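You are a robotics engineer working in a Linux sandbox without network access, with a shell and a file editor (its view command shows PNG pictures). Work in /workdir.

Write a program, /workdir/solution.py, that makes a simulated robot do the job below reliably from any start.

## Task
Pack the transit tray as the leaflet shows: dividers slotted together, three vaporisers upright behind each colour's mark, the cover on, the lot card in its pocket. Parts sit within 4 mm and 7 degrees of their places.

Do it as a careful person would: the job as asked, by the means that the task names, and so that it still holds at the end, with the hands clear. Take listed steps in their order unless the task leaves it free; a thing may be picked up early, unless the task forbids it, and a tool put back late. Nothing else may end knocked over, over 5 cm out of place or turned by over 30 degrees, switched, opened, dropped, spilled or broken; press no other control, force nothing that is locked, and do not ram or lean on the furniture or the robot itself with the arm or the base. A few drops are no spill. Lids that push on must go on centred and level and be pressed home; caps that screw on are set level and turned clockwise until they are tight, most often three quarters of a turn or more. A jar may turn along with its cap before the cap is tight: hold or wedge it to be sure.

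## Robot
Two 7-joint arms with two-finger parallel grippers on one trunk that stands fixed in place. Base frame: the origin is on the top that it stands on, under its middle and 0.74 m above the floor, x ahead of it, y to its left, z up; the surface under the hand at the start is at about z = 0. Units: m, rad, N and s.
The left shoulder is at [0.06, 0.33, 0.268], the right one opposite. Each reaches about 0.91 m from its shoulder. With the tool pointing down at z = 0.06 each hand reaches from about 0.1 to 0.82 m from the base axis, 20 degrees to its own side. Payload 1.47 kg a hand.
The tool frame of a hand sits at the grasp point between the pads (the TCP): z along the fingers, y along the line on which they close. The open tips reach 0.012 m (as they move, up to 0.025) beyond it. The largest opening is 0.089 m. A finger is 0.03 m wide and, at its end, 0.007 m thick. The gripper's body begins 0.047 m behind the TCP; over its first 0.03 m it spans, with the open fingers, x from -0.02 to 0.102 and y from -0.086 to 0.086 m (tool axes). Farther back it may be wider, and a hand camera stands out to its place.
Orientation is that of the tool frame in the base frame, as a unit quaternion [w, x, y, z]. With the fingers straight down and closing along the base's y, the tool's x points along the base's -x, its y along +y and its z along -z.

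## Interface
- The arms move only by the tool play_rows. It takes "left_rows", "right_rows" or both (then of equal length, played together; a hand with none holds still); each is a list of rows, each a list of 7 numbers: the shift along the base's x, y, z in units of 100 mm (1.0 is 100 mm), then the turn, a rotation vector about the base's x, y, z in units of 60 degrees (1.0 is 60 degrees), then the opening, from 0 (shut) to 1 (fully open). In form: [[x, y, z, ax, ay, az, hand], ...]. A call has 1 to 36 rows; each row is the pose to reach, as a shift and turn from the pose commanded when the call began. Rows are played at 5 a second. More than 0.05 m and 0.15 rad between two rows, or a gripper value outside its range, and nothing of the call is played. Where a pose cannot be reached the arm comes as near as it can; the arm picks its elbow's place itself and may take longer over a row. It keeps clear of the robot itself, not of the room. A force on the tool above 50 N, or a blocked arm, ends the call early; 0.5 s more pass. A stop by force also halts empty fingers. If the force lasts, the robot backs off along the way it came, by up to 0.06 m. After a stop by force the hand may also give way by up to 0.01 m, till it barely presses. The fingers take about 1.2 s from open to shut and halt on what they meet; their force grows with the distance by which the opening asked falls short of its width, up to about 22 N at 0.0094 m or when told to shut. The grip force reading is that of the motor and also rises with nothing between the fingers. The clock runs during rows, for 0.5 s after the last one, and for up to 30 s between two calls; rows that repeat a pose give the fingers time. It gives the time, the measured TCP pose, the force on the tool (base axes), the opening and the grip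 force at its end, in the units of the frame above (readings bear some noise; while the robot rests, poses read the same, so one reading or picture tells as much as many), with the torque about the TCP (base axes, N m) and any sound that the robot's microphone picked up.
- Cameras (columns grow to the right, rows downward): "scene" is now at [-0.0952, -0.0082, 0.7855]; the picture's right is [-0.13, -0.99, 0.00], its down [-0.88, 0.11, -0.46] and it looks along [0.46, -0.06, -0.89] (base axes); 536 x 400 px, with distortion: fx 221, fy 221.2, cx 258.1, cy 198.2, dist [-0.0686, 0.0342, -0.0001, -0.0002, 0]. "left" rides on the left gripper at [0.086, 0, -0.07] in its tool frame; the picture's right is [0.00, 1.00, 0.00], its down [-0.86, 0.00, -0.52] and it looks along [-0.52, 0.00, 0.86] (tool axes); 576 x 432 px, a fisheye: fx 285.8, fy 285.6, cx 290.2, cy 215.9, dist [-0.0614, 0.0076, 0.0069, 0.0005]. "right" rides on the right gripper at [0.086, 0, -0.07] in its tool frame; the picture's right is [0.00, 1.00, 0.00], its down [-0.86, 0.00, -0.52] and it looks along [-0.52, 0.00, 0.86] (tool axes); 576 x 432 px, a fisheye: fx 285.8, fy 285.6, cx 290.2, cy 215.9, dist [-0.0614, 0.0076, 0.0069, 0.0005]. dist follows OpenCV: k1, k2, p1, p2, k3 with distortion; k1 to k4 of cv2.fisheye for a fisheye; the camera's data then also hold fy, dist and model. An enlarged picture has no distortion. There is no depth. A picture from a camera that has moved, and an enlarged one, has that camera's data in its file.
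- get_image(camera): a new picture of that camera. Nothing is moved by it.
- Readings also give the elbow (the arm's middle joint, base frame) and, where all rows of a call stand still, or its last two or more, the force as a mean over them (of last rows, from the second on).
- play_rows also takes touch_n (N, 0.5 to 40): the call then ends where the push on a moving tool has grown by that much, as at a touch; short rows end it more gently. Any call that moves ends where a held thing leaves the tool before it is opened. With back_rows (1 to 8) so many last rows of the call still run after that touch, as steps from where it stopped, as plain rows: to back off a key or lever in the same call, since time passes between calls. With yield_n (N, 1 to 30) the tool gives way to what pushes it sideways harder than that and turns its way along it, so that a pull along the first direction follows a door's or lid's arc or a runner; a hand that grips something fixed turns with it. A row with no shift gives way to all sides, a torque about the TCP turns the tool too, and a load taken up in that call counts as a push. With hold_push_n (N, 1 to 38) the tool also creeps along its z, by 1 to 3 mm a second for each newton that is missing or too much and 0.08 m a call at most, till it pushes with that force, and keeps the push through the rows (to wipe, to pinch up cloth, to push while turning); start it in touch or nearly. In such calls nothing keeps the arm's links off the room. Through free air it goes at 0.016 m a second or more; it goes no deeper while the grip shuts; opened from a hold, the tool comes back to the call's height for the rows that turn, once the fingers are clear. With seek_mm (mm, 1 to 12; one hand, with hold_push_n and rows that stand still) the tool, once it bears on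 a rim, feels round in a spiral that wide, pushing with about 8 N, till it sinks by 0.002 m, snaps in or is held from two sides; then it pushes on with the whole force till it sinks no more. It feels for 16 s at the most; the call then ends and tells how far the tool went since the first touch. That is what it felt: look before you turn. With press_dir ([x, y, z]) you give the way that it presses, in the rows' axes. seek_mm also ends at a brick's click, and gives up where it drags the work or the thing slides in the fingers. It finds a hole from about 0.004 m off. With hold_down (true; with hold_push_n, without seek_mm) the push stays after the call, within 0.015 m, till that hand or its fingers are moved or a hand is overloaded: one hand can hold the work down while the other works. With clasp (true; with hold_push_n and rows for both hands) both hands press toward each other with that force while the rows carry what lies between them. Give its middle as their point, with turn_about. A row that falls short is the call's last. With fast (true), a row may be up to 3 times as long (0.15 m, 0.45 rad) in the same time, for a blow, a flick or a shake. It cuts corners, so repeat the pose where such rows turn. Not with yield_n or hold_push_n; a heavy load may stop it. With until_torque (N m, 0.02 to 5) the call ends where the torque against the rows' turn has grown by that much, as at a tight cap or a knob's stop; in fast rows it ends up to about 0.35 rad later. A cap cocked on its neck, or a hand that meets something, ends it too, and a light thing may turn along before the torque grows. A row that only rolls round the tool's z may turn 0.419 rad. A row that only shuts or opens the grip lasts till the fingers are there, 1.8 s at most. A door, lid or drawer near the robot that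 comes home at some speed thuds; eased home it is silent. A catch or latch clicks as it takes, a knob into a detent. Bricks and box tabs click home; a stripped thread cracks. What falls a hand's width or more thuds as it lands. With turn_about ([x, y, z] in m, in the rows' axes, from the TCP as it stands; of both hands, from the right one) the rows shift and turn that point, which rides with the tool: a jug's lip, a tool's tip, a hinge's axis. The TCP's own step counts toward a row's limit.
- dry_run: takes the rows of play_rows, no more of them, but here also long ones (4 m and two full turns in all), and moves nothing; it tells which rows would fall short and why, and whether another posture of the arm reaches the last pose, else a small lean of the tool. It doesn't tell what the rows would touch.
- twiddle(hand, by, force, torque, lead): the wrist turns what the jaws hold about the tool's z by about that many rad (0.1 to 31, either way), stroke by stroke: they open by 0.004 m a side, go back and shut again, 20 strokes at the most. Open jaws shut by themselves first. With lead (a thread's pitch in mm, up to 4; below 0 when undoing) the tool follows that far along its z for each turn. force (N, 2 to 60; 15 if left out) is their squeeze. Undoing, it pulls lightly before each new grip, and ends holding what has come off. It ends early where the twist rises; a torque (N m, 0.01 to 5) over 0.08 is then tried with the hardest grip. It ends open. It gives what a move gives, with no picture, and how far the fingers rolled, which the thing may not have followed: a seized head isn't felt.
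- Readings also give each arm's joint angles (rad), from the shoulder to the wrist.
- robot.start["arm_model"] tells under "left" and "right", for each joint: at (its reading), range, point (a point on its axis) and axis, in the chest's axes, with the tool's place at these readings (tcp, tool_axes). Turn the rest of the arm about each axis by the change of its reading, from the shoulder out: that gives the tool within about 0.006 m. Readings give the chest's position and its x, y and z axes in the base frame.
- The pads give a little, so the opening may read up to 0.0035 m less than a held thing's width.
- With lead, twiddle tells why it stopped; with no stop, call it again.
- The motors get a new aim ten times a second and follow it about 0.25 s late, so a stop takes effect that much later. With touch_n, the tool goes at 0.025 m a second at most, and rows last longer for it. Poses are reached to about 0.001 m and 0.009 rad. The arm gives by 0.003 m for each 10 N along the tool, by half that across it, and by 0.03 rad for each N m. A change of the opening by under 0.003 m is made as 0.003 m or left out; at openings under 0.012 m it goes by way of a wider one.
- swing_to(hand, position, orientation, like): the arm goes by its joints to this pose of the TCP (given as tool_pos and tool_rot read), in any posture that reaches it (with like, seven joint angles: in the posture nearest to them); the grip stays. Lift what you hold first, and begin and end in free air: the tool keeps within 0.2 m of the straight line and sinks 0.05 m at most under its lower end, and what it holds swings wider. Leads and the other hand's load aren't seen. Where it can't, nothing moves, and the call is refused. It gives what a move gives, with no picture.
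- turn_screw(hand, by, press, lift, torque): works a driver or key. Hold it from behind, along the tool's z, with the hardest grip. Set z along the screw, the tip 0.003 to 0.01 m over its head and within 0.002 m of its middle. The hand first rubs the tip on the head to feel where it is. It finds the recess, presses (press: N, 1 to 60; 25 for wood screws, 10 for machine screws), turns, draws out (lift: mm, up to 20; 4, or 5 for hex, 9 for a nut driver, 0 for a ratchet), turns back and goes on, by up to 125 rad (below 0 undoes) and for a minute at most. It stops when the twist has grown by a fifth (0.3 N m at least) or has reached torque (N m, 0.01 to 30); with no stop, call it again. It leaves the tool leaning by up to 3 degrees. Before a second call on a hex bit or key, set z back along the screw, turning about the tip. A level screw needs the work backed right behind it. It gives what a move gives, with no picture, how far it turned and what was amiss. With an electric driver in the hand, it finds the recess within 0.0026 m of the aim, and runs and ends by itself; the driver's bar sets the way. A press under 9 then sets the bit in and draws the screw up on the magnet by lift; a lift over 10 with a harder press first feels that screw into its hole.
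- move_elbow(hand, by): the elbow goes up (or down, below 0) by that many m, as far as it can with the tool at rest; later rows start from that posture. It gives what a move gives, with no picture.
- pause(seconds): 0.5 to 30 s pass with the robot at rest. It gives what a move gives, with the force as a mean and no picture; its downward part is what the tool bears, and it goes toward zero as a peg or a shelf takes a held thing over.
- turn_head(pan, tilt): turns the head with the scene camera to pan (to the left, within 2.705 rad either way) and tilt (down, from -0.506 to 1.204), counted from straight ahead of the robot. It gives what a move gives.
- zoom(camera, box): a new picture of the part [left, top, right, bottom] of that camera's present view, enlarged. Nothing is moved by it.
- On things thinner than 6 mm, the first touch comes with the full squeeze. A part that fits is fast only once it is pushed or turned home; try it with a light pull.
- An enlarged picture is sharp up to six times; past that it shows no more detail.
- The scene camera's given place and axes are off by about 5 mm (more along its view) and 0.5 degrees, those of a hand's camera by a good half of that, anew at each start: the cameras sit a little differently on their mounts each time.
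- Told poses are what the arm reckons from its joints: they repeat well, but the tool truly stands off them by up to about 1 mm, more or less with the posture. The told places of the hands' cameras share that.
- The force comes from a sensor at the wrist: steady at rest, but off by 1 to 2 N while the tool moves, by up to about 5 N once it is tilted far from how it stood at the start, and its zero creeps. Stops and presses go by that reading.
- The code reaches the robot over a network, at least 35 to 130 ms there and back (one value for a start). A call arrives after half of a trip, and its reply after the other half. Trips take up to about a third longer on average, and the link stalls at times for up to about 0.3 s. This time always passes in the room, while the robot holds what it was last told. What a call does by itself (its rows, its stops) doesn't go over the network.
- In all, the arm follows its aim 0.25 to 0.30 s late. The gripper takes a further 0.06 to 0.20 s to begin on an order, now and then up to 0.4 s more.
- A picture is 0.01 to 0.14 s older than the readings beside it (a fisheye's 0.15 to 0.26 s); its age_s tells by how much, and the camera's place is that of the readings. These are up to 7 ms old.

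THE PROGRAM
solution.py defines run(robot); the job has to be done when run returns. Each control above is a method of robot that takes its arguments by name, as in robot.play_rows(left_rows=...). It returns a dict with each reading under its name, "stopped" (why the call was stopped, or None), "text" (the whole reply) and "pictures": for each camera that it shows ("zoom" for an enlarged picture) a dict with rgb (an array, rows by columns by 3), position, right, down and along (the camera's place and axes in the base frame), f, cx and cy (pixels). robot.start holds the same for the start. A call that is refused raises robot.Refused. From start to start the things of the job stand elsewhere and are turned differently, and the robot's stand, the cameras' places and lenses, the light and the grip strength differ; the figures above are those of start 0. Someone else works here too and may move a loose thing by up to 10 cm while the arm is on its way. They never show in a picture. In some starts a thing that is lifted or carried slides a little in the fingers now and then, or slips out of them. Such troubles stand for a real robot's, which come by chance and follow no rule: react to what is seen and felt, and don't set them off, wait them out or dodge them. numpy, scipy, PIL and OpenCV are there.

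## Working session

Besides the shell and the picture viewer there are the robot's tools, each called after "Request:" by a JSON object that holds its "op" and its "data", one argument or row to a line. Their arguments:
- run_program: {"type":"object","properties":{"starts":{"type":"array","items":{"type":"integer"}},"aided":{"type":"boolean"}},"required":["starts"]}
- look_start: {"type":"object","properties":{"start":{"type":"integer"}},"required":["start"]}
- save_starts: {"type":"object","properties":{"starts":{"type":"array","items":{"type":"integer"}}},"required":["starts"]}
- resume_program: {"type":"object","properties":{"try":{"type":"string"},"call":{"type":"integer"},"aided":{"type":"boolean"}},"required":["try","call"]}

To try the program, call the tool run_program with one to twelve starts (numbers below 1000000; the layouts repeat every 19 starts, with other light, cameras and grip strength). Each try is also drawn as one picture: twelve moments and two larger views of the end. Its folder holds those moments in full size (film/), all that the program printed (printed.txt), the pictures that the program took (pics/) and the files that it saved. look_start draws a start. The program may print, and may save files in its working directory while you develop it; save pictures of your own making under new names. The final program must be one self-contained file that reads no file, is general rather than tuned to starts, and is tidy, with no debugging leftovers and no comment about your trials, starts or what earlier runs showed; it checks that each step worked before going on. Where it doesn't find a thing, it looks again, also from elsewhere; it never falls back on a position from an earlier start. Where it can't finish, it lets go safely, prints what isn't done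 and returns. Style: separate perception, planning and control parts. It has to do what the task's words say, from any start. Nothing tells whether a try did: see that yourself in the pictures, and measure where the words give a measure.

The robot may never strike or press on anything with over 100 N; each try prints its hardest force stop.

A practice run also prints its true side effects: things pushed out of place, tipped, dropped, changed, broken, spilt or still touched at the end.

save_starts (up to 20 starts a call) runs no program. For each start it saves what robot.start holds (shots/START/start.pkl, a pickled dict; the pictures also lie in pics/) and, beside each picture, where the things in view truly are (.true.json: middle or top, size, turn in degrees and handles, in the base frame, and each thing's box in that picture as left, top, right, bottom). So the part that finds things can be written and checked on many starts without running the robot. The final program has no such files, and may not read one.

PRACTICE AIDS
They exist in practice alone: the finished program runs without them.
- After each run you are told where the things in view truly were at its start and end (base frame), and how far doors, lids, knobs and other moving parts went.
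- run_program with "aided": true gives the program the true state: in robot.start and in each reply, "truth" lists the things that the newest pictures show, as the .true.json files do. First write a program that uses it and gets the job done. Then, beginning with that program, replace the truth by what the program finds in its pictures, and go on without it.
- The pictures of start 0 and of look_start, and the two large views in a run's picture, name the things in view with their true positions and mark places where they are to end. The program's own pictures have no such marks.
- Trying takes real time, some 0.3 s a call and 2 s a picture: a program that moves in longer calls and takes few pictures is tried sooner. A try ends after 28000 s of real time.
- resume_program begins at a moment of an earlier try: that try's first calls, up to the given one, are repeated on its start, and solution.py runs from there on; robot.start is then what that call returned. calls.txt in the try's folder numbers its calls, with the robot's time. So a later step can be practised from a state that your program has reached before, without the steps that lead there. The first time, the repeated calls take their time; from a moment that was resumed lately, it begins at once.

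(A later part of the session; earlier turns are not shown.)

```bash
cd /workdir; cat src/f_job.py
```

```text
# =============================================================================
# Control: the job
# =============================================================================

SURVEY = {"right": ((400, -420), (270, -420), (250, -160), (400, -160)),
          "left": ((400, 60), (250, 60), (270, 280), (400, 280))}
SURVEY_Z = 340.0
ELSEWHERE = ((0, 0, 0.0), (0, 0, 0.0), (25, 45, 0.35), (-10, -45, -0.35))    # x, y and yaw of later surveys
PARKED = {"left": shift(260, 680, 360) @ POINT_DOWN, "right": shift(260, -680, 360) @ POINT_DOWN}
ATTEMPTS = 8                    # for each part
TOUCH = {LONG.name: 10.0, SHORT.name: 10.0, VAPORISER.name: 6.0, COVER.name: 10.0, CARD.name: 3.0}
SEATED = {LONG.name: 8.0, SHORT.name: 6.0, VAPORISER.name: 12.0, COVER.name: 9.0, CARD.name: 2.5}
PRESS = {LONG.name: 8.0, SHORT.name: 10.0, COVER.name: 25.0}
SEEN = {LONG.name: 0.42, SHORT.name: 0.55, VAPORISER.name: 0.6, COVER.name: 0.33, CARD.name: 0.6}
SLANT = {LONG.name: 0.07, SHORT.name: 0.11}
SLIDE, TOE = 1.4, 4.0
DITHER = ((0, 0), (0, 0), (0.8, 0.5), (-0.8, -0.5), (0.8, -0.8), (-0.8, 0.8))

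Load = namedtuple("Load", "arm grasp rest")     # rest: the pose in which the part can be set down again


class Packer:
    def __init__(self, robot):
        self.arms = {side: Arm(robot, side) for side in ("left", "right")}
        self.refused = robot.Refused
        self.scene = Scene()
        self.busy = None
        self.load = None

    def note(self, *words):
        pass

    # ---- Taking turns and looking round

    def use(self, side):
        """The arm of that side, with the other one out of its way."""
        for other in self.arms.values():
            if other.side != side and distance(other.aim, PARKED[other.side]) > 20:
                other.retreat(SURVEY_Z)
                if not other.travel(PARKED[other.side]):
                    raise Setback(f"the {other.side} arm can't get out of the way")
        self.busy = side
        return self.arms[side]

    def survey(self, attempt):
        """Looks over the bench with both hand cameras and lists what stands where."""
        views, (dx, dy, yaw) = [], ELSEWHERE[attempt % len(ELSEWHERE)]
        for side in sorted(SURVEY, key=lambda side: side != self.busy):
            arm, spots = self.use(side), SURVEY[side]
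            arm.retreat(SURVEY_Z)
            arm.grip(FULL_OPENING)
            poses = [on_table(x + dx, y + dy, yaw, SURVEY_Z) @ POINT_DOWN for x, y in spots]
            views += [arm.look() for pose in poses if arm.travel(pose)]
        plan, scene = Plan(views), self.scene
        tray = spot_tray(plan)[1]
        if scene.tray is None or distance(tray, scene.tray) > 12.0:
            scene.tray = tray
        scene.rack, slots = find_plates(views, plan, len(scene.packed(LONG, SHORT)), scene.tray, scene.rack)
        parts = [Part(RACK_ORDER[k], slot(scene.rack, k), slot=k) for k in slots]
        if not scene.packed(COVER):
            parts.append(Part(COVER, spot_cover(plan)[1]))
        for colour in COLOURS:
            missing = 3 - sum(place.colour == colour for place in scene.packed())
            fits = find_vaporisers(views, plan, colour, scene.tray, missing) if missing else []
            parts += [Part(VAPORISER, fit.pose, colour) for fit in fits]
        scene.loose = [part for part in parts if not scene.doubts(part.pose)]
        self.note("survey", views)
        for place in scene.lacking():
            self.seek(views, place)

    def look_round(self, arm, quarters, points):
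        """Enlarged views of some points, one for each quarter turn that the arm can reach."""
        arm.grip(FULL_OPENING)
        return [arm.look(points) for choices in quarters if any(arm.travel(pose) for pose in choices)]

    def seek(self, views, place):
        """Looks for the part of a place wherever it may have fallen, and measures it from close by."""
        scene, kind = self.scene, place.kind
        setting = scene.setting(kind, place.colour)
        guesses = spot_strays(views, kind, place.colour, setting, scene.tray)
        guesses.insert(0 if place.tried else len(guesses), scene.tray @ place.seat)
        for guess in sorted(guesses, key=scene.doubts)[:4]:
            centre = moved(guess, painted_points(kind).mean(0))
            spot = on_table(*centre[:2], np.pi / 4, max(0.0, centre[2] - 50.0))
            rounds = {arm: viewpoints(arm.plain, spot, setting.known) for arm in self.arms.values()}
            arm = max(rounds, key=lambda arm: (arm.calibrated, len(rounds[arm]), -abs(arm.plain.polar(spot)[0] - 450)))
            points = np.vstack([b.at(guess).lattice() for b in bulk(kind, 20.0)])
            close = self.look_round(self.use(arm.side), rounds[arm], points)
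            fit = locate(close, kind, place.colour, guess, setting) if len(close) > 1 else Fit(guess, 0.0)
            self.note("seek", close, kind, place.colour, guess, fit, setting)
            if fit.quality > 0.5:
                scene.loose.append(Part(kind, at_rest(kind, fit.pose), place.colour, stray=True))
                return
            scene.doubted.append(guess)

    def calibrate(self, arm, known=None):
        """Finds how a hand camera sits, from views of the tray; returns those views."""
        scene = self.scene
        clutter = scene.blocks(margin=2.0)
        views = self.look_round(arm, viewpoints(arm.plain, scene.tray, scene.blocks()),
                                TRAY_BLOCK.at(scene.tray).lattice())
        if len(views) < (3 if known is None else 1):
            return []
        poses = [fit_standing(view, TRAY, scene.tray, clutter, 16.0, lift=12.0).pose for view in views]
        mount, fit = fit_mount(views, poses, TRAY, clutter, known)
        self.note("calibrate", arm, mount, views, fit)
        if fit.quality < 0.45:
            return []
        scene.tray, arm.mount, arm.calibrated = fit.pose, mount, True
        for view in views:
            view.camera = view.tool @ mount
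        return views

    def read_tray(self):
        """Calibrates both cameras on the empty tray and reads its colour marks."""
        scene = self.scene
        first, second = sorted(self.arms, key=lambda s: abs(self.arms[s].plain.polar(scene.tray)[0] - 400))
        views = self.calibrate(self.use(first))
        views += self.calibrate(self.use(second), scene.tray if views else None)
        if not views:
            raise Setback("it was not seen clearly")
        facing = min(views, key=lambda view: moved(inverse(scene.tray), view.eye)[1])
        marks, clearness = read_marks(facing, scene.tray)
        self.note("marks", marks, clearness)
        if clearness < 0.3:
            raise Setback("the colour marks can't be read")
        scene.places = packing_list(marks)

    # ---- Picking up what stands

    def fees(self, pose):
        """What it costs to use each arm, in each of the postures that suit a pose."""
        fees = {}
        for side, arm in self.arms.items():
            fees[arm.plain] = 0.5 * (side != self.busy) + 6.0 * (not arm.calibrated)
            if arm.plain.polar(pose)[0] < 280.0:
                fees[arm.rolled_over] = fees[arm.plain] + 0.8
        return fees

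    def approach(self, parts, place):
        """Brings a hand over one of some parts, in a posture from which it can take it to its place."""
        scene = self.scene
        fees = self.fees(scene.tray @ place.seat)
        options = [route for part in parts for route in routes(fees, scene, part, place)]
        for route in sorted(options, key=lambda route: route.cost)[:12]:
            arm, grasp = self.use(route.model.side), route.grasp
            start, end = route.part.pose, scene.tray @ route.release
            if arm.travel(lookout(route.part, grasp), route.model) and arm.reaches(
                    [start @ grasp.pose, lifted(start, grasp), lifted(end, grasp), end @ grasp.pose]):
                self.note("route", route)
                return arm, route
            self.note("refused", route)
        raise Setback("no arm can take it to its place" if parts else "it can't be found")

    def examine(self, arm, part):
        """Measures the pose of the part under the hand."""
        kind = part.kind
        view = arm.look(np.vstack([b.lattice() for b in part.blocks(12.0)]))
        swing = (0.4, 0.1) if kind is VAPORISER else (0.1, 0.025)
        fit = fit_standing(view, kind.shape, part.pose, self.scene.blocks(but=part), 11.0, *swing)
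        self.note("examine", view, part, fit)
        if fit.quality < 0.55 or kind is VAPORISER and (fit.quality < 0.65 or tint([view], fit.pose) != part.colour):
            self.scene.doubted.append(part.pose)
            raise Setback("it is not where it was")
        return fit.pose

    def pick(self, place):
        """Grips a standing part for a place and lifts it; returns its route."""
        parts = self.scene.candidates(place)
        for _ in range(3):
            arm, route = self.approach(parts, place)
            part, grasp, expected = route.part, route.grasp, route.part.pose
            if abs(arm.opening - approach_opening(grasp.width)) > 1.0:
                arm.grip(approach_opening(grasp.width))
            part.pose, parts = self.examine(arm, part), [part]
            if abs(wrap(heading(part.pose) - heading(expected))) < 0.25:
                break
        tool, kind = part.pose @ grasp.pose, part.kind
        depth = kind.height - kind.grip_z
        arm.move(shift(z=max(depth + 12.0, 125.0 - kind.grip_z)) @ tool)
        if arm.lower(lambda z: shift(z=z) @ tool, arm.aim[2, 3] - tool[2, 3], 0.0, (depth,), 4.0) > 2.0:
            raise Setback("the fingers met something above it")
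        arm.close_on(grasp.width)
        self.note("gripped", arm.width, arm.reading("grasp_force"), arm.reading("force"))
        self.scene.loose.remove(part)
        if part.slot is not None:
            self.scene.rack = part.pose @ inverse(slot(np.eye(4), part.slot))
        self.load = Load(arm, grasp, part.pose)
        arm.move(lifted(part.pose, grasp))
        return route

    # ---- Picking up what has fallen

    def first_in_reach(self, options, poses):
        """Brings a hand to the first of the poses(option) of an option whose others it can reach from there."""
        for option in options[:10]:
            arm, (above, *others) = self.use(option.model.side), poses(option)
            if arm.travel(above, option.model) and arm.reaches(others, True):
                return arm, option
        raise Setback("no arm can get at it where it lies")

    def push_clear(self, options):
        """Pushes a fallen part away from the things that leave the fingers no room."""
        arm, push = self.first_in_reach(options, lambda push: way_in(push.tool) + [shift(*push.way) @ push.tool])
        self.note("push", push.model.side, push.cost, push.tool[:3, 3], push.tool[:3, 2], push.way)
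        arm.grip(0.0)
        arm.move(way_in(push.tool)[1], True)
        if arm.lower(lambda z: push.tool @ shift(z=-z), 45.0, 0.0, (16.0, 8.0, 0.0), 2.5) < 3.0:
            start = shift(z=0.5 * bool(arm.reply["stopped"])) @ arm.aim
            arm.follow([shift(*push.way * t) @ start for t in np.linspace(0.0, 1.0, 30)], 5.0)
        self.note("pushed", arm.pose[:3, 3], bool(arm.reply["stopped"]), arm.reading("force"))
        arm.move(shift(*-0.04 * push.way) @ arm.aim, True)
        arm.move(arm.aim @ shift(z=-45.0), True)

    def take_up(self, part, options):
        """Grips a fallen part in the first of some ways that is in reach, and lifts it."""
        arm, lift = self.first_in_reach(options, lambda lift: way_in(lift.tool))
        grasp, (above, poised, tool) = lift.grasp, way_in(lift.tool)
        self.note("lift", lift, tool)
        self.scene.fumbled.append(tool)
        arm.grip(lift.gape + SLACK)
        arm.move(poised, True)
        arm.take(tool, grasp.width, lift.gape - grasp.width)
        self.note("gripped", arm.width, arm.reading("grasp_force"), arm.reading("force"))
        self.scene.loose.remove(part)
        self.load = Load(arm, grasp, part.pose)
        if arm.lower(lambda z: shift(z=-z) @ tool, 0.0, -40.0, (), 12.0) > -35.0:
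            raise Setback("it does not come free")
        arm.rise(above[2, 3] + 30.0)
        arm.retreat(PASS_Z)

    def present(self, giver, taker, part, ends):
        """Holds the part out and brings the other hand up to it; returns their exchange."""
        held = self.load.grasp
        for exchange in exchanges(giver.plain, taker.plain, part.kind, held, ends)[:6]:
            tool = exchange.pose @ exchange.grasp.pose
            self.use(giver.side)
            self.note("exchange", exchange, held)
            if giver.swing(exchange.pose @ held.pose, giver.plain):
                if taker.swing(tool @ shift(z=-150.0), taker.plain) and taker.reaches([tool], True):
                    return exchange
            if giver.width < held.width - 1.5:
                raise Setback("it has slipped from the fingers")
        raise Setback("the hands can't meet")

    def pass_on(self, part, ends):
        """Lets the other hand measure the held part and take it, if it sits as was thought."""
        giver, held, rest = self.load
        taker, = (arm for arm in self.arms.values() if arm is not giver)
        _, pose, grasp = self.present(giver, taker, part, ends)
        back, in_the_way, views = taker.aim, hand_at(giver.pose, held.width), []
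        taker.grip(FULL_OPENING)
        for spot in sidelong(pose @ grasp.pose):
            if clearance(spot, FULL_OPENING, in_the_way) > 10.0 and taker.reaches([spot], True):
                taker.move(spot, True)
                views.append(taker.look(np.vstack([b.at(pose).lattice() for b in bulk(part.kind, 12.0)])))
                views[-1].hand += in_the_way
        fit = locate(views, part.kind, part.colour, pose, Setting([], [])) if len(views) > 1 else Fit(pose, 0.0)
        self.note("seek", views, part.kind, part.colour, pose, fit, Setting([], []))
        if fit.quality < 0.45:
            taker.move(back, True)
            raise Setback("it does not sit in the fingers as it should")
        held = held._replace(pose=inverse(fit.pose) @ giver.pose)
        self.load = Load(giver, held, rest @ self.load.grasp.pose @ inverse(held.pose))
        tool = fit.pose @ grasp.pose
        if np.linalg.norm(rotation_between(pose, fit.pose)) > 0.35 or not side_by_side(held, grasp):
            taker.move(back, True)
            return
        taker.grip(grasp.width + SLACK)
        taker.move(tool @ shift(z=-45.0), True)
        taker.take(tool, grasp.width)
        self.note("gripped", taker.width, taker.reading("force"), giver.reading("force"))
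        giver.grip(held.width + SLACK)
        self.load = Load(taker, grasp, set_down(taker.plain, part, grasp))
        giver.move(giver.aim @ shift(z=-90.0), True)

    def rescue(self, part, options, ends):
        """Takes up a fallen part and passes it on till a hand holds it by its top; returns its route."""
        self.take_up(part, options)
        for _ in range(5):
            arm, grasp, _ = self.load
            for route in ready(arm.side, grasp, ends):
                end = self.scene.tray @ route.release
                if route.cost < ends[0].cost + 2 * PASS_COST and self.use(arm.side).travel(
                        lifted(end, grasp), route.model) and arm.reaches([end @ grasp.pose]):
                    return route
            self.pass_on(part, ends)
        raise Setback("no hand gets hold of its top")

    def ends(self, part, place):
        """The ways to put a part in when a hand holds it by its top, the cheapest first."""
        fees = self.fees(self.scene.tray @ place.seat)
        ends = [end for grasp in grasps(part.kind)[:2] for end in endings(fees, self.scene, part, place, grasp)]
        if not ends:
            raise Setback("no arm can take it to its place")
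        return sorted(ends, key=lambda end: end.cost)

    def fetch(self):
        """Gets hold of a part that is due, a fallen one if there is room round it; returns place and route."""
        scene = self.scene
        standing = [place for place in scene.due() if scene.candidates(place)]
        for place, part in itertools.product(scene.due(), scene.loose):
            if part.stray and place.takes(part):
                ends = self.ends(part, place)
                fees = self.fees(part.pose)
                grips = lifts(fees, scene, part, ends)
                shoves = pushes(fees, scene, part, ends) if cheapest(grips) > EASY else []
                self.note("stray", place, len(grips), cheapest(grips), cheapest(shoves))
                if standing and min(cheapest(grips), cheapest(shoves)) > EASY:
                    continue
                if cheapest(grips) <= cheapest(shoves):
                    return place, self.rescue(part, grips, ends)
                self.push_clear(shoves)
                raise Setback("it lay too close to other things to be gripped")
        place = (standing or scene.due())[0]
        return place, self.pick(place)

    # ---- Putting in

    def sight(self, arm, kind, hold):
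        """Measures, in one picture, the held part and the tray under it; returns the hold."""
        scene = self.scene
        held = [b.at(arm.pose @ hold) for b in bulk(kind)]
        view = arm.look(np.vstack([b.lattice() for b in held + [TRAY_BLOCK.at(scene.tray)]]), 300)
        part = fit_held(view, kind, hold)
        if kind is COVER:
            shape, clutter = LOAD, [bulk(COVER, 1.0)[1].at(view.tool @ part.pose)]
        else:
            shape = scene.outline()
            clutter = scene.blocks(margin=1.5) + [b.at(view.tool @ part.pose) for b in bulk(kind, 0.7)]
        tray = fit_standing(view, shape, scene.tray, clutter, 4.0, 0.03, 0.015)
        if tray.quality < 0.5 and kind is not COVER:
            tray = fit_standing(view, shape, scene.tray, clutter, 14.0)
        self.note("sight", view, kind, hold, part, tray, clutter, shape)
        if part.quality < 0.3:
            raise Setback("it does not sit in the fingers as it should")
        if tray.quality < (0.3 if kind is COVER else 0.4):
            raise Setback("the tray is not where it was")
        if kind is not COVER or distance(tray.pose, scene.tray) > 2.5:
            scene.tray = tray.pose
        return part.pose

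    def lead_in(self, arm, place, goal, hold):
        """Leads a divider into its grooves, one end first; returns its height over the goal, or None."""
        kind, level = place.kind, GROOVE_TOP - place.release[2, 3]
        tilt = SLANT[kind.name]

        def tool(slide, share, z):
            return goal @ slanted(kind, level, slide, tilt * share, TOE - z) @ inverse(hold)

        touchdown = RIM - GROOVE_TOP + TOE
        start = place.guides[0] - level + TOE + 5.0
        arm.move(tool(-SLIDE, 1.0, start))
        z = arm.lower(lambda z: tool(-SLIDE, 1.0, z), start, 0.0, (start - 5.0, touchdown, 1.0), 8.0)
        self.note("toe", bool(arm.reply["stopped"]), arm, goal, hold)
        if z > TOE - 1.0:
            return None
        z = z + 1.0 if arm.reply["stopped"] else 0.0
        arm.follow([tool(slide, 1.0, z) for slide in np.linspace(-SLIDE, SLIDE, 4)])
        self.note("slid", False, arm, goal, hold)
        stopped = arm.follow([tool(SLIDE + 0.4 * t, 1.0 - t, z) for t in np.linspace(0.1, 1.0, 10)], 9.0)
        self.note("heel", bool(stopped), arm, goal, hold)
        return None if stopped else level - TOE + z

    def insert(self, place, route):
        """Lowers the held part into its place, and tries anew where it catches."""
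        arm, scene, kind = self.load.arm, self.scene, place.kind
        divider = kind in (LONG, SHORT)
        arm.move(lifted(scene.tray @ route.release, route.grasp))
        place.tried = True
        hold = self.sight(arm, kind, inverse(route.grasp.pose))
        height, poised = CARRY_Z - route.release[2, 3], place.guides[0] + 12.0
        overshoot = 0.0 if kind in (SHORT, CARD) else 2.5
        for attempt, (dx, dy) in enumerate(DITHER):
            def line(z):
                return scene.tray @ route.release @ shift(dx, dy, z) @ inverse(hold)

            arm.move(line(height))
            if attempt or divider:
                if height > poised and arm.lower(line, height, poised, (), TOUCH[kind.name]) > poised + 2:
                    raise Setback("something is in its way")
                height, hold = poised, self.sight(arm, kind, hold)
                arm.move(line(height))
            if divider:
                height = self.lead_in(arm, place, line(0.0) @ hold, hold)
                dx += SLIDE
            if height is not None:
                left = arm.lower(line, height, -overshoot, place.guides[divider:] + (0.0,), TOUCH[kind.name])
                self.note("lowered", bool(arm.reply["stopped"]), arm, line(0.0) @ hold, hold)
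                if left < SEATED[kind.name]:
                    return
                if left > poised - 5.0:
                    raise Setback("something is in its way")
            height = poised
            arm.rise(line(height)[2, 3])
        raise Setback("it does not go in")

    def let_go(self, way):
        """Opens the fingers a little and draws them off the part in a direction."""
        (arm, grasp, _), self.load = self.load, None
        arm.grip(grasp.width + 6.0)
        arm.move(shift(*way * max(50.0, CLEAR_Z - arm.aim[2, 3])) @ arm.aim, True)

    def put_back(self):
        """Sets the held part down where it was taken from, or else where the hand is."""
        arm, grasp, rest = self.load
        tool = rest @ grasp.pose
        self.use(arm.side).travel(shift(z=CARRY_Z) @ tool, arm.model)
        below = shift(z=tool[2, 3] - arm.aim[2, 3]) @ arm.aim
        arm.lower(lambda z: shift(z=z) @ below, arm.aim[2, 3] - tool[2, 3], -2.0, (14.0, 0.0), 4.0)
        self.let_go(-below[:3, 2])

    def press(self, arm, pose, force):
        """Presses down with shut fingers, whose tips should come to rest at a pose."""
        tool = pose @ shift(z=FINGERTIP) @ POINT_DOWN
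        arm.grip(0.0)
        arm.move(shift(z=arm.aim[2, 3] - tool[2, 3]) @ tool)
        start = arm.aim[2, 3] - tool[2, 3]
        left = arm.lower(lambda z: shift(z=z) @ tool, start, -1.5 - 0.3 * force, (12.0, 6.0, 0.0, -6.0), force)
        self.note("pressed", bool(arm.reply["stopped"]), left, arm.reading("force"))
        arm.rise(tool[2, 3] + start)
        return left

    def right_card(self, arm):
        """Tips the leaning card upright with the side of the shut fingers and presses it home."""
        def fingers(edge, z):
            return self.scene.tray @ shift(edge + 16.0, 0, z + FINGERTIP) @ POINT_DOWN

        top = FLOOR + CARD.height
        arm.grip(0.0)
        if not arm.travel(fingers(POCKET_X + 22.0, 135.0), arm.model):
            raise Setback("the card is out of reach")
        self.note("card", arm.look(block((90, 125), 40, (0, 70)).at(self.scene.tray).lattice()), [])
        arm.lower(lambda z: fingers(POCKET_X + 22.0, z), 135.0, top + 3.0, (), 4.0)
        stopped = arm.follow([fingers(edge, top + 3.0) for edge in np.linspace(POCKET_X + 21, POCKET_X + 2.5, 14)], 4.0)
        self.note("tipped", bool(stopped), arm.reading("force"))
        arm.rise(top + 25.0 + FINGERTIP)
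        self.press(arm, self.scene.tray @ shift(POCKET_X + 12.0, 0, top), 5.0)
        arm.rise(CLEAR_Z)

    def press_home(self, arm, place):
        top = self.scene.tray @ place.seat @ shift(z=place.kind.height)
        if abs(wrap(heading(top) - heading(arm.aim))) > np.pi / 2:
            top = top @ turn(z=np.pi)
        if self.press(arm, top, PRESS[place.kind.name]) > 3.5:
            raise Setback("it does not sit right down")

    def seen_in_place(self, arm, place):
        scene = self.scene
        seat = scene.tray @ place.seat
        view = arm.look(np.vstack([b.at(seat).lattice() for b in bulk(place.kind, 10.0)]))
        clutter = scene.blocks(but=place, margin=1.0) + [b.at(scene.tray) for b in TRAY.solids]
        fit = fit_standing(view, place.kind.shape, seat, clutter, 4.0, 0.03, 0.03)
        self.note("confirm", view, place, fit, clutter)
        return fit.quality > SEEN[place.kind.name]

    def finish(self, arm, place):
        """Brings home a part that has been let go, and checks by a picture that it is there."""
        for _ in range(3 if place.kind is CARD else 1):
            if place.kind is CARD:
                self.right_card(arm)
            elif place.kind is not VAPORISER:
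                self.press_home(arm, place)
            if self.seen_in_place(arm, place):
                return
        raise Setback("it is not seen in its place")

    def adopt(self, part, place):
        """Presses home a part that has been found in its place."""
        if place.kind.name in PRESS:
            arm, _ = self.first_in_reach(
                self.ends(part, place), lambda end: [lifted(self.scene.tray @ end.release, end.grasp),
                                                     self.scene.tray @ end.release @ end.grasp.pose])
            self.press_home(arm, place)
        self.scene.loose.remove(part)

    def transfer(self):
        """Fills the next place."""
        scene = self.scene
        self.note("start", scene.due()[0])
        for place, part in itertools.product(scene.due(), scene.loose):
            if place.holds(scene.tray, part):
                self.adopt(part, place)
                break
        else:
            place, route = self.fetch()
            arm = self.load.arm
            self.insert(place, route)
            self.let_go((scene.tray @ route.release)[:3, 2])
            self.finish(arm, place)
        place.filled = True
        scene.doubted, scene.fumbled = [], []

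    # ---- The job, step by step

    def free_hands(self):
        """Puts back what is held and lifts the hands over the things."""
        if self.load and self.load.arm.width > self.load.grasp.width - 1.0:
            self.put_back()
        self.load = None
        for arm in self.arms.values():
            arm.retreat(SURVEY_Z)

    def persist(self, what, step, surveyed=True):
        """Carries out a step; after a setback it looks the bench over and tries again."""
        for attempt in range(ATTEMPTS):
            try:
                if not surveyed:
                    self.free_hands()
                    self.survey(attempt)
                step()
                return True
            except (Setback, self.refused) as setback:
                print(f"{what}: {setback}")
                self.note("SETBACK", str(setback))
                surveyed = False
        return False

    def fill(self):
        while self.scene.unfilled() and self.persist(self.scene.due()[0], self.transfer):
            pass

    def work(self):
        if self.persist("tray", self.read_tray, surveyed=False):
            self.fill()
        try:
            self.free_hands()
        except (Setback, self.refused) as setback:
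            print(setback)
        if self.scene.unfilled() or not self.scene.places:
            print("not done:", ", ".join(map(str, self.scene.unfilled())) or "nothing is packed")


def run(robot):
    Packer(robot).work()
```

```bash
cd /workdir; cat src/c_see.py src/c_stray.py | head -c 29000
```

```text
# =============================================================================
# Perception: pictures
# =============================================================================

FAR = 5000.0


class Lens:
    """The projection of a picture: a fisheye, or a pinhole for enlarged ones."""

    def __init__(self, picture):
        self.size = np.array(picture["rgb"].shape[1::-1])
        self.focal = np.array([picture["f"], picture.get("fy", picture["f"])])
        self.centre = np.array([picture["cx"], picture["cy"]])
        self.bend = picture["dist"] if picture.get("model") == "fisheye" else None

    def radius(self, angle):
        return angle * np.polyval([*self.bend[::-1], 1.0], angle * angle)

    def project(self, points):
        """The pixels of points given in the camera's frame."""
        if self.bend is None:
            scale = 1.0 / np.maximum(points[..., 2], 1e-3)
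        else:
            off_axis = np.maximum(np.hypot(points[..., 0], points[..., 1]), 1e-9)
            scale = self.radius(np.minimum(np.arctan2(off_axis, points[..., 2]), 1.4)) / off_axis
        return self.centre + self.focal * points[..., :2] * scale[..., None]

    def rays(self, pixels):
        plane = (pixels - self.centre) / self.focal
        if self.bend is None:
            return np.c_[plane, np.ones(len(plane))]
        radius = np.maximum(np.linalg.norm(plane, axis=1), 1e-9)
        angles = np.linspace(0.0, 1.4, 200)
        angle = np.interp(radius, self.radius(angles), angles)
        return np.c_[plane * (np.sin(angle) / radius)[:, None], np.cos(angle)]

    def covers(self, pixels, margin):
        inside = ((pixels > margin) & (pixels < self.size - 1 - margin)).all(-1)
        if self.bend is not None:
            inside &= np.linalg.norm(pixels - self.centre, axis=-1) < self.size[0] / 2 - 6 - margin
        return inside


def sample(image, pixels):
    """An image's values at an array of pixels with two leading axes."""
    return cv2.remap(image, pixels.astype(np.float32), None, cv2.INTER_LINEAR,
                     borderMode=cv2.BORDER_REPLICATE)


def bench_colour(rgb):
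    """The colour of the green bench top in a wide picture, as a white reference."""
    pixels = rgb[:280:3, 60:-60:3].reshape(-1, 3).astype(float) + 1
    red, green, blue = np.log(pixels).T
    bench = (abs(green - red - 0.42) < 0.24) & (abs(green - blue - 0.11) < 0.13) & (pixels[:, 1] > 45)
    return np.median(pixels[bench], axis=0) if bench.sum() > 500 else np.array([85.0, 125.0, 112.0])


class View:
    """A picture of a hand camera, with the pose of the tool that carries it."""

    def __init__(self, picture, tool, opening, mount, bench):
        self.rgb, self.lens = picture["rgb"], Lens(picture)
        self.tool, self.camera = tool, tool @ mount
        self.eye = self.camera[:3, 3]
        self.hand = [b.at(tool) for b in hand_blocks(opening)]
        self.bench = bench
        self.smooth = cv2.GaussianBlur(16 * np.sqrt(self.rgb.astype(np.float32)), (0, 0), 0.8)
        self.colours, self.edges = {}, {}

    def project(self, points):
        return self.lens.project(moved(inverse(self.camera), points))

    def colour(self, name):
        """For each pixel, how well it matches a named colour (0 to 1)."""
        if not self.colours:
            soft = cv2.GaussianBlur(self.rgb.astype(np.float32), (0, 0), 0.7)
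            self.colours = {key: np.uint8(255 * share) for key, share in colour_classes(soft, self.bench).items()}
        return self.colours[name] / np.float32(255)

    def shows(self, point):
        point = np.reshape(point, (1, 3))
        return self.lens.covers(self.project(point), 12)[0] and not hidden(point, self.eye, self.hand)[0]

    def depth(self, boxes):
        """For each pixel, the distance to the first of some blocks or FAR; 0 outside the lens."""
        width, height = self.lens.size
        pixels = np.stack(np.meshgrid(np.arange(1.5, width, 4), np.arange(1.5, height, 4)), -1)
        rays = self.lens.rays(pixels.reshape(-1, 2))
        ahead = moved(self.camera, rays / np.linalg.norm(rays, axis=1, keepdims=True))
        depth = np.where(self.lens.covers(pixels.reshape(-1, 2), 1), FAR, 0.0)
        for box in boxes:
            depth = np.minimum(depth, box.entry(self.eye, ahead))
        return cv2.resize(np.float32(depth.reshape(pixels.shape[:2])), (width, height),
                          interpolation=cv2.INTER_NEAREST)

    def clear(self):
        """For each pixel, 1 where it shows the room and 0 where it shows the hand."""
        return cv2.erode(np.float32(self.depth(self.hand) == FAR), np.ones((9, 9)))


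def colour_classes(rgb, bench):
    tone = np.log((rgb + 8) / (bench + 8)).astype(np.float32)
    light, red, blue = tone[..., 1], tone[..., 0] - tone[..., 1], tone[..., 2] - tone[..., 1]
    grey = ramp(np.hypot(red - 0.34, blue - 0.12), 0.24, 0.12)
    return {"pink": ramp(red, 0.48, 0.7) * ramp(blue, 0.14, 0.27),
            "orange": ramp(red, 0.62, 0.8) * ramp(blue, -0.15, -0.35),
            "teal": ramp(red, -0.15, -0.45) * ramp(blue, 0.45, 0.3) * ramp(blue, -0.15, -0.02),
            "white": grey * ramp(light, -0.35, -0.02),
            "dark": grey * ramp(light, -0.35, -0.6),
            "blue": ramp(blue, 0.33, 0.52) * ramp(red, 0.4, 0.25),
            "misty": ramp(np.hypot(red - 0.17, blue - 0.16), 0.15, 0.08),
            "brown": ramp(abs(red - 0.57), 0.3, 0.18) * ramp(blue, 0.05, -0.06),
            "yellow": ramp(abs(red - 0.38), 0.3, 0.18) * ramp(blue, -0.15, -0.35)}


# =============================================================================
# Perception: finding things roughly, by colour
# =============================================================================

CELL = 2.5
NEARBY = 560.0      # how far from the tray its parts are sought


class Plan:
    """Maps from above of where several views agree on a colour at a height."""

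    def __init__(self, views, centre=(320.0, -50.0), reach=(330.0, 680.0)):
        self.views = [(view, view.clear()) for view in views]
        self.x, self.y = (np.arange(c - r, c + r, CELL) for c, r in zip(centre, reach))
        self.lookups = {}

    def grid(self, z):
        return np.stack(np.meshgrid(self.x, self.y, [z], indexing="ij"), -1)[:, :, 0]

    def lookup(self, z):
        if z not in self.lookups:
            self.lookups = dict(list(self.lookups.items())[-3:])
            grid = self.grid(z)
            self.lookups[z] = []
            for view, clear in self.views:
                pixels = view.project(grid).astype(np.float32)
                steep = (view.eye[2] - z) / np.linalg.norm(view.eye - grid, axis=-1)
                weight = (sample(clear, pixels) * steep ** 6).astype(np.float32)
                self.lookups[z].append((view, pixels, weight))
        return self.lookups[z]

    def layer(self, colour, heights):
        total = 0.0
        for z in heights:
            looks = self.lookup(z)
            seen = sum(sample(view.colour(colour), pixels) * weight for view, pixels, weight in looks)
            total = total + seen / (sum(weight for _, _, weight in looks) + 0.01)
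        return total / len(heights)

    def match(self, stencils, yaws, count=1, apart=30.0):
        """The best places for stencils, as (score, pose).

        Each stencil is a layer, a weight and a test that tells which points of
        the thing's own frame it covers; the last item is its reach.
        """
        best = np.full((len(self.x), len(self.y)), -9.0, np.float32)
        best_yaw = np.zeros_like(best)
        for yaw in yaws:
            score = 0.0
            for layer, weight, covers, reach in stencils:
                steps = np.arange(-int(reach / CELL), int(reach / CELL) + 1) * CELL
                dx, dy = np.meshgrid(steps, steps, indexing="ij")
                kernel = covers(dx * np.cos(yaw) + dy * np.sin(yaw),
                                dy * np.cos(yaw) - dx * np.sin(yaw)).astype(np.float32)
                score = score + cv2.filter2D(layer, -1, kernel * (weight / kernel.sum()),
                                             borderType=cv2.BORDER_CONSTANT)
            best_yaw[score > best] = yaw
            best = np.maximum(best, score)
        found = []
        for _ in range(count):
            i, j = np.unravel_index(best.argmax(), best.shape)
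            found.append((float(best[i, j]), on_table(self.x[i], self.y[j], best_yaw[i, j])))
            best[np.hypot(*np.meshgrid(self.x - self.x[i], self.y - self.y[j], indexing="ij")) < apart] = -9
        return found


def slab(a, b, x0=0.0, y0=0.0):
    """A stencil's test for a rectangle with half sides a and b."""
    return lambda x, y: ramp(abs(x - x0), a + 1.5, a - 1.5) * ramp(abs(y - y0), b + 1.5, b - 1.5)


def border(a, b, width):
    """A stencil's test for a strip round such a rectangle."""
    return lambda x, y: slab(a + width, b + width)(x, y) - slab(a, b)(x, y)


def spot_tray(plan):
    dark = plan.layer("dark", (8.0, 20.0))
    outline = lambda x, y: border(83, 41, 12)(x, y) + slab(6, 35, 103)(x, y)
    around = lambda x, y: border(100, 58, 10)(x, y) * (1 - slab(10, 40, 105)(x, y))
    return plan.match([(dark, 1.0, outline, 120), (dark, -0.8, around, 132)],
                      np.radians(np.arange(0, 360, 4)))[0]


def spot_racks(plan, first, tray):
    """Likely poses of the rack, in the frame of its first slot, when it holds the parts from first on."""
    slots = list(enumerate(RACK_ORDER))[first:]
    middle = RACK_PITCH * (first + 5) / 2
    spots = plan.grid(30.0).reshape(-1, 3)
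    outside = (TRAY_BLOCK.at(tray).gap(spots) > 8) & (np.linalg.norm(spots - tray[:3, 3], axis=1) < NEARBY)
    outside = outside.reshape(len(plan.x), -1).astype(np.float32)
    brown = plan.layer("brown", (36.0, 46.0)) * outside
    yellow = plan.layer("yellow", (36.0, 46.0, 54.0)) * outside
    card = slab(30, 2.5, 0, 5 * RACK_PITCH - middle)
    stencils = [(yellow, 0.4 if first < 5 else 1.0, card, 75)]
    if first < 5:
        strips = [slab(kind.half[0], 2.5, 0, k * RACK_PITCH - middle) for k, kind in slots[:-1]]
        ends = [slab(6, 4, side * (kind.half[0] + 10), k * RACK_PITCH - middle)
                for k, kind in slots[:-1] for side in (-1, 1)]
        stencils += [(brown, 1.0, lambda x, y: sum(s(x, y) for s in strips), 110),
                     (brown, -0.6, lambda x, y: sum(s(x, y) for s in ends), 125)]
    else:
        stencils += [(yellow, -1.0, border(33, 8, 8), 48),
                     (plan.layer("dark", (8.0,)), 0.3, slab(22, 55, 0, -62), 122)]
    return [pose @ shift(y=-middle) for _, pose in plan.match(stencils, np.radians(np.arange(0, 360, 4)), 3)]


def spot_cover(plan, z=0.0):
    blue, misty = plan.layer("blue", (z + 100.0, z + 116.0)), plan.layer("misty", (z + 95.0,))
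    return plan.match([(blue, 1.0, slab(27, 7), 32), (blue, -1.0, border(33, 13, 10), 50),
                       (misty, 0.3, border(80, 38, 12), 108), (misty, -0.2, border(100, 58, 10), 132)],
                      np.radians(np.arange(0, 180, 4)))[0]


def spot_vaporisers(plan, colour, count):
    body = plan.layer(colour, (62.0, 84.0, 93.0))
    top = plan.layer(colour, (104.0,))
    return plan.match([(body, 0.7, slab(17, 10), 24), (top, 0.3, slab(11, 5), 16),
                       (body, -0.7, border(22, 15, 7), 40)],
                      np.radians(np.arange(0, 180, 10)), count)


# =============================================================================
# Perception: placing things exactly, by their edges
# =============================================================================

Fit = namedtuple("Fit", "pose quality")


def edge_maps(view, blur):
    """How clearly each pixel lies on an edge, for eight directions of its normal."""
    blur = round(max(blur, 0.6), 1)
    if blur not in view.edges:
        dx, dy = (cv2.Sobel(view.smooth, -1, *order, scale=0.25) for order in ((1, 0), (0, 1)))
        xx, xy, yy = (dx * dx).sum(2), (dx * dy).sum(2), (dy * dy).sum(2)
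        maps = []
        for angle in np.arange(8) * np.pi / 8:
            c, s = np.cos(angle), np.sin(angle)
            across = c * c * xx + 2 * c * s * xy + s * s * yy
            strength = np.sqrt(np.maximum(across - 2 * (xx + yy - across), 0))
            maps.append(np.uint8(255 * cv2.GaussianBlur(np.tanh(strength / 14), (0, 0), blur)))
        view.edges = {blur: np.array(maps)}
    return view.edges[blur]


def visible_edges(view, shape, to_camera, clutter):
    """A shape's edge points that a view shows, with their pixels, normals and scale."""
    points, tangents = shape.seen_from(inverse(to_camera)[:3, 3])
    seen = moved(to_camera, points)
    pixels = view.lens.project(seen)
    keep = view.lens.covers(pixels, 4) & (seen[:, 2] > 20)
    keep &= ~hidden(moved(view.camera, seen), view.eye, clutter)
    points, tangents, pixels, seen = points[keep], tangents[keep], pixels[keep], seen[keep]
    along = view.lens.project(moved(to_camera, points + 0.1 * tangents)) - pixels
    along /= np.linalg.norm(along, axis=1, keepdims=True) + 1e-12
    scale = view.lens.focal[0] / np.linalg.norm(seen, axis=1)
    return points, pixels, np.c_[-along[:, 1], along[:, 0]], scale


def edge_scores(view, shape, poses, offsets, clutter, step):
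    """How well a shape's edges match a view for each pose and each offset (base axes)."""
    back = inverse(view.camera)
    scores, maps = np.zeros((len(poses), len(offsets))), None
    for k, pose in enumerate(poses):
        points, _, normals, scale = visible_edges(view, shape, back @ pose, view.hand + clutter)
        if len(points) < 10:
            continue
        if maps is None:
            maps = edge_maps(view, 0.45 * step * np.median(scale))
        some = slice(None, None, 1 + len(points) // 260)
        bins = np.rint(np.arctan2(normals[some, 1], normals[some, 0]) * 8 / np.pi).astype(int) % 8
        pixels = view.lens.project(moved(back @ pose, points[some]) + (offsets @ back[:3, :3].T)[:, None])
        u, v = np.moveaxis(np.rint(np.clip(pixels, 0, view.lens.size - 1)).astype(int), -1, 0)
        scores[k] = (maps[bins, v, u] * view.lens.covers(pixels, 1)).mean(1) / 255
    return scores


def scan(view, shape, poses, offsets, clutter, step):
    """The best of some poses, each tried at all offsets."""
    scores = edge_scores(view, shape, poses, np.array(offsets, float), clutter, step)
    best, offset = np.unravel_index(scores.argmax(), scores.shape)
    return shift(*offsets[offset]) @ poses[best]


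def vouch(views, kind, poses):
    """The best of some rough poses of a part, and how well the three nearest views bear it out."""
    middle = moved(poses[0], (0, 0, 0.9 * kind.height))
    near = sorted((view for view in views if view.shows(middle)),
                  key=lambda view: np.linalg.norm(view.eye - middle))[:3]
    if len(near) < 2:
        return Fit(poses[0], 0.0)
    offsets = np.array(list(itertools.product(around(8.8, 1.25), around(8.8, 1.25), [0.0])))
    scores = np.array([edge_scores(view, kind.shape, poses, offsets, [], 0.0) for view in near])
    best = scores.max(2).sum(0).argmax()
    return Fit(shift(*offsets[scores[:, best].argmax(1)].mean(0)) @ poses[best], scores[:, best].max(1).mean())


def nearest_edges(view, pixels, normals, reach):
    """Each pixel's offset along its normal to the clearest edge within reach, or NaN."""
    steps = np.arange(-np.ceil(reach) - 1, np.ceil(reach) + 1.1, 0.5)
    line = pixels[:, None] + steps[None, :, None] * normals[:, None]
    along = np.c_[-normals[:, 1], normals[:, 0]][:, None]
    profile = sum(sample(view.smooth, line + k * along) for k in (-2, -1, 0, 1, 2)) / 5
    slope, steps = np.linalg.norm(profile[:, 3:] - profile[:, :-3], axis=2), steps[1:-2] + 0.25
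    inner = slope[:, 1:-1]
    peak = (inner >= slope[:, :-2]) & (inner > slope[:, 2:]) & (inner > 1.6)
    merit = peak * np.sqrt(inner) * np.exp(-(steps[1:-1] / reach) ** 2)
    rows, at = np.arange(len(pixels)), merit.argmax(1) + 1
    before, top, after = (slope[rows, at + k] for k in (-1, 0, 1))
    offset = steps[at] + 0.25 * (before - after) / np.minimum(before - 2 * top + after, -1e-6)
    return np.where(merit.max(1) > 0, offset, np.nan), top


def settle(views, shape, to_camera, spread, clutter, start=0.0, first=()):
    """Adjusts parameters till a shape's edges lie on those of the pictures.

    to_camera(parameters, view) is the shape's pose in a view's camera frame
    and spread the size that each parameter is expected to have; first lists
    wider reaches to begin with. Returns the parameters and, for each view,
    the share of edge points that agree.
    """
    spread = np.array(spread, float)
    values = start / spread
    for reach in (*first, 2.0, 1.4, 1.0, 0.7, 0.6):
        matches = []
        for view in views:
            points, pixels, normals, scale = visible_edges(
                view, shape, to_camera(values * spread, view), view.hand + clutter)
            if len(points) < 10:
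                return values * spread, [0.0] * len(views)
            offset, slope = nearest_edges(view, pixels, normals, max(1.8, reach * np.median(scale)))
            hit = np.isfinite(offset)
            matches.append((view, points[hit], (pixels + offset[:, None] * normals)[hit], normals[hit],
                            scale[hit], np.tanh(slope[hit] / 8), len(points)))

        def misses(trial):
            return [((view.lens.project(moved(to_camera(trial * spread, view), points)) - target)
                     * normals).sum(1) / scale for view, points, target, normals, scale, _, _ in matches]

        miss = np.concatenate(misses(values))
        slopes = np.column_stack([(np.concatenate(misses(values + 0.01 * unit)) - miss) / 0.01
                                  for unit in np.eye(len(values))])
        clarity = np.concatenate([match[5] for match in matches])
        change = np.zeros(len(values))
        for _ in range(6):
            weight = clarity / (1 + ((miss + slopes @ change) / (0.35 * reach)) ** 2) / 0.8 ** 2
            change = -np.linalg.solve(slopes.T * weight @ slopes + np.eye(len(values)),
                                      slopes.T * weight @ miss + values)
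        values += change
    return values * spread, [((abs(miss) < np.maximum(0.35, 0.7 / match[4])) * match[5]).sum() / match[6]
                             for miss, match in zip(misses(values), matches)]


def fit_standing(view, shape, guess, clutter=(), reach=10.0, swing=0.1, swing_step=0.025, lift=0.0):
    """The pose of a thing that stands level, within reach, swing and lift of a guess."""
    clutter, step = list(clutter), max(1.0, reach / 14)
    scanned = scan(view, shape, [guess @ turn(z=yaw) for yaw in around(swing, swing_step)],
                   list(itertools.product(around(reach, step), around(reach, step), around(lift, 3.0))),
                   clutter, step)

    def refine(start):
        values, (quality,) = settle([view], shape, lambda p, v: inverse(v.camera) @ start @ on_table(*p),
                                    (5.0, 5.0, 0.1, lift + 1e-3), clutter)
        return Fit(start @ on_table(*values), quality)

    as_guessed, elsewhere = refine(guess), refine(scanned)
    return elsewhere if elsewhere.quality > as_guessed.quality + 0.02 else as_guessed


def fit_mount(views, poses, shape, clutter, known=None):
    """A camera's mount and the pose of a thing on the bench, from views at several turns of the hand.

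    poses tells where the thing seems to stand in each view by itself, and
    known where the other camera has found it.
    """
    doubt = (9.0, 9.0, 0.1) if known is None else (1.0, 1.0, 0.005)
    spread = np.array([*doubt, 3, 3, 6, 0.005, 0.005, 0.005])
    points = shape.points[::20]
    first = shift(z=-poses[0][2, 3]) @ poses[0] if known is None else known

    def to_camera(p, view):
        return inverse(view.tool @ CAMERA_MOUNT @ nudge(p[3:])) @ first @ on_table(*p[:3])

    def misses(p):
        return np.concatenate([p / spread] + [
            (view.lens.project(moved(to_camera(p, view), points)) - view.project(moved(pose, points))).ravel() / 6
            for view, pose in zip(views, poses)])

    start = least_squares(misses, np.zeros(9), x_scale=spread).x
    values, quality = settle(views, shape, to_camera, spread, clutter, start)
    return CAMERA_MOUNT @ nudge(values[3:]), Fit(first @ on_table(*values[:3]), min(quality))


def fit_held(view, kind, hold):
    """The pose, in the tool frame, of a part between the fingers.

    A slide along the fingers shows on a vaporiser, but not on a plate seen edge on.
    """
    pads, fits = shift(z=FINGERTIP - 6.0), []
    for slide in (0.0, 3.0, 6.0) if kind is VAPORISER else (0.0,):
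        def pose(p):
            return pads @ shift(z=slide) @ nudge(p) @ inverse(pads) @ hold

        values, (quality,) = settle([view], kind.shape, lambda p, v: inverse(v.camera) @ v.tool @ pose(p),
                                    (0.7, 1.0, 1.0 if slide else 0.2, 0.003, 0.002, 0.006), [])
        fits.append(Fit(pose(values), quality - 0.09 * bool(slide)))
    return max(fits, key=lambda fit: fit.quality)


def colour_shares(view, points):
    """How much of each vaporiser colour a view shows at some points."""
    pixels = view.project(points)[None]
    return np.array([sample(view.colour(name), pixels).mean() for name in COLOURS])


def tint(views, pose):
    """The colour that some views show on the top of a standing vaporiser."""
    spots = block(8, 3, (88, 104)).at(pose).lattice(3)
    shares = [colour_shares(view, spots) * view.shows(spots.mean(0)) for view in views]
    return COLOURS[np.sum(shares, axis=0).argmax()]


def find_vaporisers(views, plan, colour, tray, count):
    """Up to so many upright vaporisers of a colour that stand outside the tray, the surest first."""
    fits = []
    for rank, (score, pose) in enumerate(spot_vaporisers(plan, colour, 90)):
        if score < 0.05 or (rank >= 8 and sum(fit.quality > 0.66 for fit in fits) >= count):
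            break
        if distance(pose, tray) < NEARBY and TRAY_BLOCK.at(tray).gap(pose[None, :3, 3])[0] > 5:
            fit = vouch(views, VAPORISER, [on_table(*pose[:2, 3], yaw) for yaw in around(1.5, 0.21)])
            if fit.quality > 0.6 and tint(views, fit.pose) == colour:
                fits.append(fit)
    return sorted(fits, key=lambda fit: -fit.quality)[:count]


def find_plates(views, plan, first, tray, known):
    """The rack's pose, and which of its slots from first on hold their part."""
    def qualities(rack):
        return np.array([vouch(views, kind, [slot(rack, k) @ turn(z=yaw) for yaw in (0.0, -0.04, 0.04)]).quality
                         for k, kind in list(enumerate(RACK_ORDER))[first:]])

    choices = [(rack, qualities(rack), 0.0) for rack in spot_racks(plan, first, tray)]
    if known is not None:
        choices = [choice for choice in choices if choice[1].mean() > 0.55] + [(known, qualities(known), 0.08)]
    rack, quality, _ = max(choices, key=lambda choice: choice[1].mean() + choice[2])
    return rack, first + np.flatnonzero(quality > 0.42)


def read_marks(view, tray):
    """The colours of the four marks from -x to +x, and the clearness of the worst."""
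    shares = [colour_shares(view, block((x - 11, x + 11), (-54.3, -54.3), (8.5, 15.5)).at(tray).lattice(5))
              for x in PITCH_X * (np.arange(4) - 1.5)]
    order = max(itertools.permutations(range(4)),
                key=lambda order: sum(shares[k][c] for k, c in enumerate(order)))
    return [COLOURS[c] for c in order], sorted(shares[k][c] for k, c in enumerate(order))[1]


# =============================================================================
# Perception: parts that have fallen and lie anyhow
# =============================================================================

Setting = namedtuple("Setting", "known alike")      # blocks: of all known things, of those of one colour


def paint(kind, colour):
    """The name of a part's colour."""
    return colour if kind is VAPORISER else {CARD.name: "yellow", COVER.name: "blue"}.get(kind.name, "brown")


def passes_for(colour, sought):
    return colour == sought or (sought == "brown" and colour in ("orange", "yellow"))


def painted_points(kind):
    """Points that fill the coloured bulk of a part."""
    x, y = kind.half
    if kind is VAPORISER:
        across = [(-x + 2, 0), (x - 2, 0), (-8, -y + 2), (8, -y + 2), (-8, y - 2), (8, y - 2)]
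        points = [(*spot, z) for spot in across for z in (2, 9, 20, 32, 44, 56, 66, 82, 88)]
        points += [(u, 0, z) for u in (-8, 8) for z in (99, 103, 107)]
    elif kind is COVER:
        points = block(24, 6, (101, 117)).lattice(4)
    else:
        points = [(u, 0, z) for u in np.linspace(1.5 - x, x - 1.5, 14) for z in (1.5, kind.height - 1.5)]
        points += [(u, 0, z) for u in (1.5 - x, -0.7 * x, 0.15 * x, 0.7 * x, x - 1.5)
                   for z in np.linspace(7, kind.height - 7, 6)]
    return np.array(points, float)


class Hull:
    """For each cell of a region, how well the views that reach it agree on a part's colour (-1 to 1).

    Known blocks hide what lies behind them, and those that are alike in
    colour account for the pixels that they cover. Each coloured pixel is
    widened to slack pixels, so that thin things don't fall between the cells.
    """

    def __init__(self, views, kind, colour, setting, region, cell, slack=1):
        self.low, self.cell, self.eyes = region.low, cell, np.array([view.eye for view in views])
        self.kind, self.centre = kind, painted_points(kind).mean(0)
        self.points = painted_points(kind) - self.centre
        xs, ys, zs = (np.arange(a, b, cell) for a, b in zip(region.low, region.high))
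        votes, weights = np.zeros((2, len(zs), len(xs), len(ys)), np.float32)
        for view in views:
            depth = view.depth(view.hand + setting.known)
            evidence = 2 * cv2.dilate(view.colour(paint(kind, colour)), np.ones((slack, slack))) - 1
            evidence[(view.depth(setting.alike) < FAR) & (evidence > 0)] = 0.0
            for k, z in enumerate(zs):
                grid = np.stack(np.meshgrid(xs, ys, [z], indexing="ij"), -1)[:, :, 0]
                pixels, span = view.project(grid), np.linalg.norm(grid - view.eye, axis=-1)
                weight = (span < sample(depth, pixels) + 2) * view.lens.covers(pixels, 2) * (250.0 / span) ** 3
                votes[k] += weight * sample(evidence, pixels)
                weights[k] += weight
        self.values = np.moveaxis(votes / (weights + 0.06), 0, -1)

    def blobs(self, count):
        """The middles of patches of the colour that are about as large as a part."""
        filled = ramp(self.values, 0.25, 0.55)
        thickness = np.minimum(filled.sum(2), 8.0) / 3
        near, wide = (cv2.GaussianBlur(thickness, (0, 0), size / self.cell, borderType=cv2.BORDER_REPLICATE)
                      for size in (14.0, 45.0))
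        mass, cells = near - 1.3 * wide, np.moveaxis(np.indices(near.shape), 0, -1)
        for _ in range(count):
            if mass.max() < 0.06:
                break
            peak = np.unravel_index(mass.argmax(), mass.shape)
            apart = np.linalg.norm(cells - peak, axis=-1) * self.cell
            yield self.low + self.cell * np.r_[peak, filled[apart < 25].sum(0).argmax()]
            mass[apart < 60] = 0.0

    def fill(self, turns, centres):
        """How well the part fills the colour at these turns and places, the better the more of it shows."""
        spots = turns @ self.points.T + centres[..., None]
        cells = np.moveaxis((spots - self.low[:, None]) / self.cell, -2, 0)
        inside = map_coordinates(self.values, cells, order=1, cval=-1.0) - ramp(spots[..., 2, :], 0.0, -4.0)
        sights = self.eyes - centres.reshape(-1, 3).mean(0)
        spans, faces = np.linalg.norm(sights, axis=1), 1.0 / (np.ptp(self.points, axis=0) + 3.0)
        shown = np.average(abs(sights / spans[:, None] @ turns) @ faces, -1, spans ** -3) / faces.max()
        return inside.mean(-1) * shown ** 0.3

    def score(self, pose):
        return float(self.fill(pose[None, :3, :3], moved(pose, [self.centre]))[0])

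    def lay(self, near, walkers=40):
        """Distinct poses near a point at which the part fills the colour best, the best first."""
        dice, each = np.random.default_rng(0), np.arange(walkers)
        turns, centres = np.tile(np.eye(3), (walkers, 1, 1)), near + dice.normal(size=(walkers, 3)) * (14, 14, 8)
        for stride in np.r_[3.0, 1.0, np.geomspace(0.6, 0.015, 22)]:
            steps = dice.normal(size=(walkers, 100, 6)) * stride * np.linspace(0, 1, 100)[:, None]
            spins = Rotation.from_rotvec(steps[..., 3:].reshape(-1, 3)).as_matrix().reshape(walkers, -1, 3, 3)
            tried = spins @ turns[:, None], centres[:, None] + steps[..., :3] * min(40.0, 20.0 / stride)
            merit = self.fill(*tried)
            turns, centres = (value[each, merit.argmax(1)] for value in tried)
        kept
```

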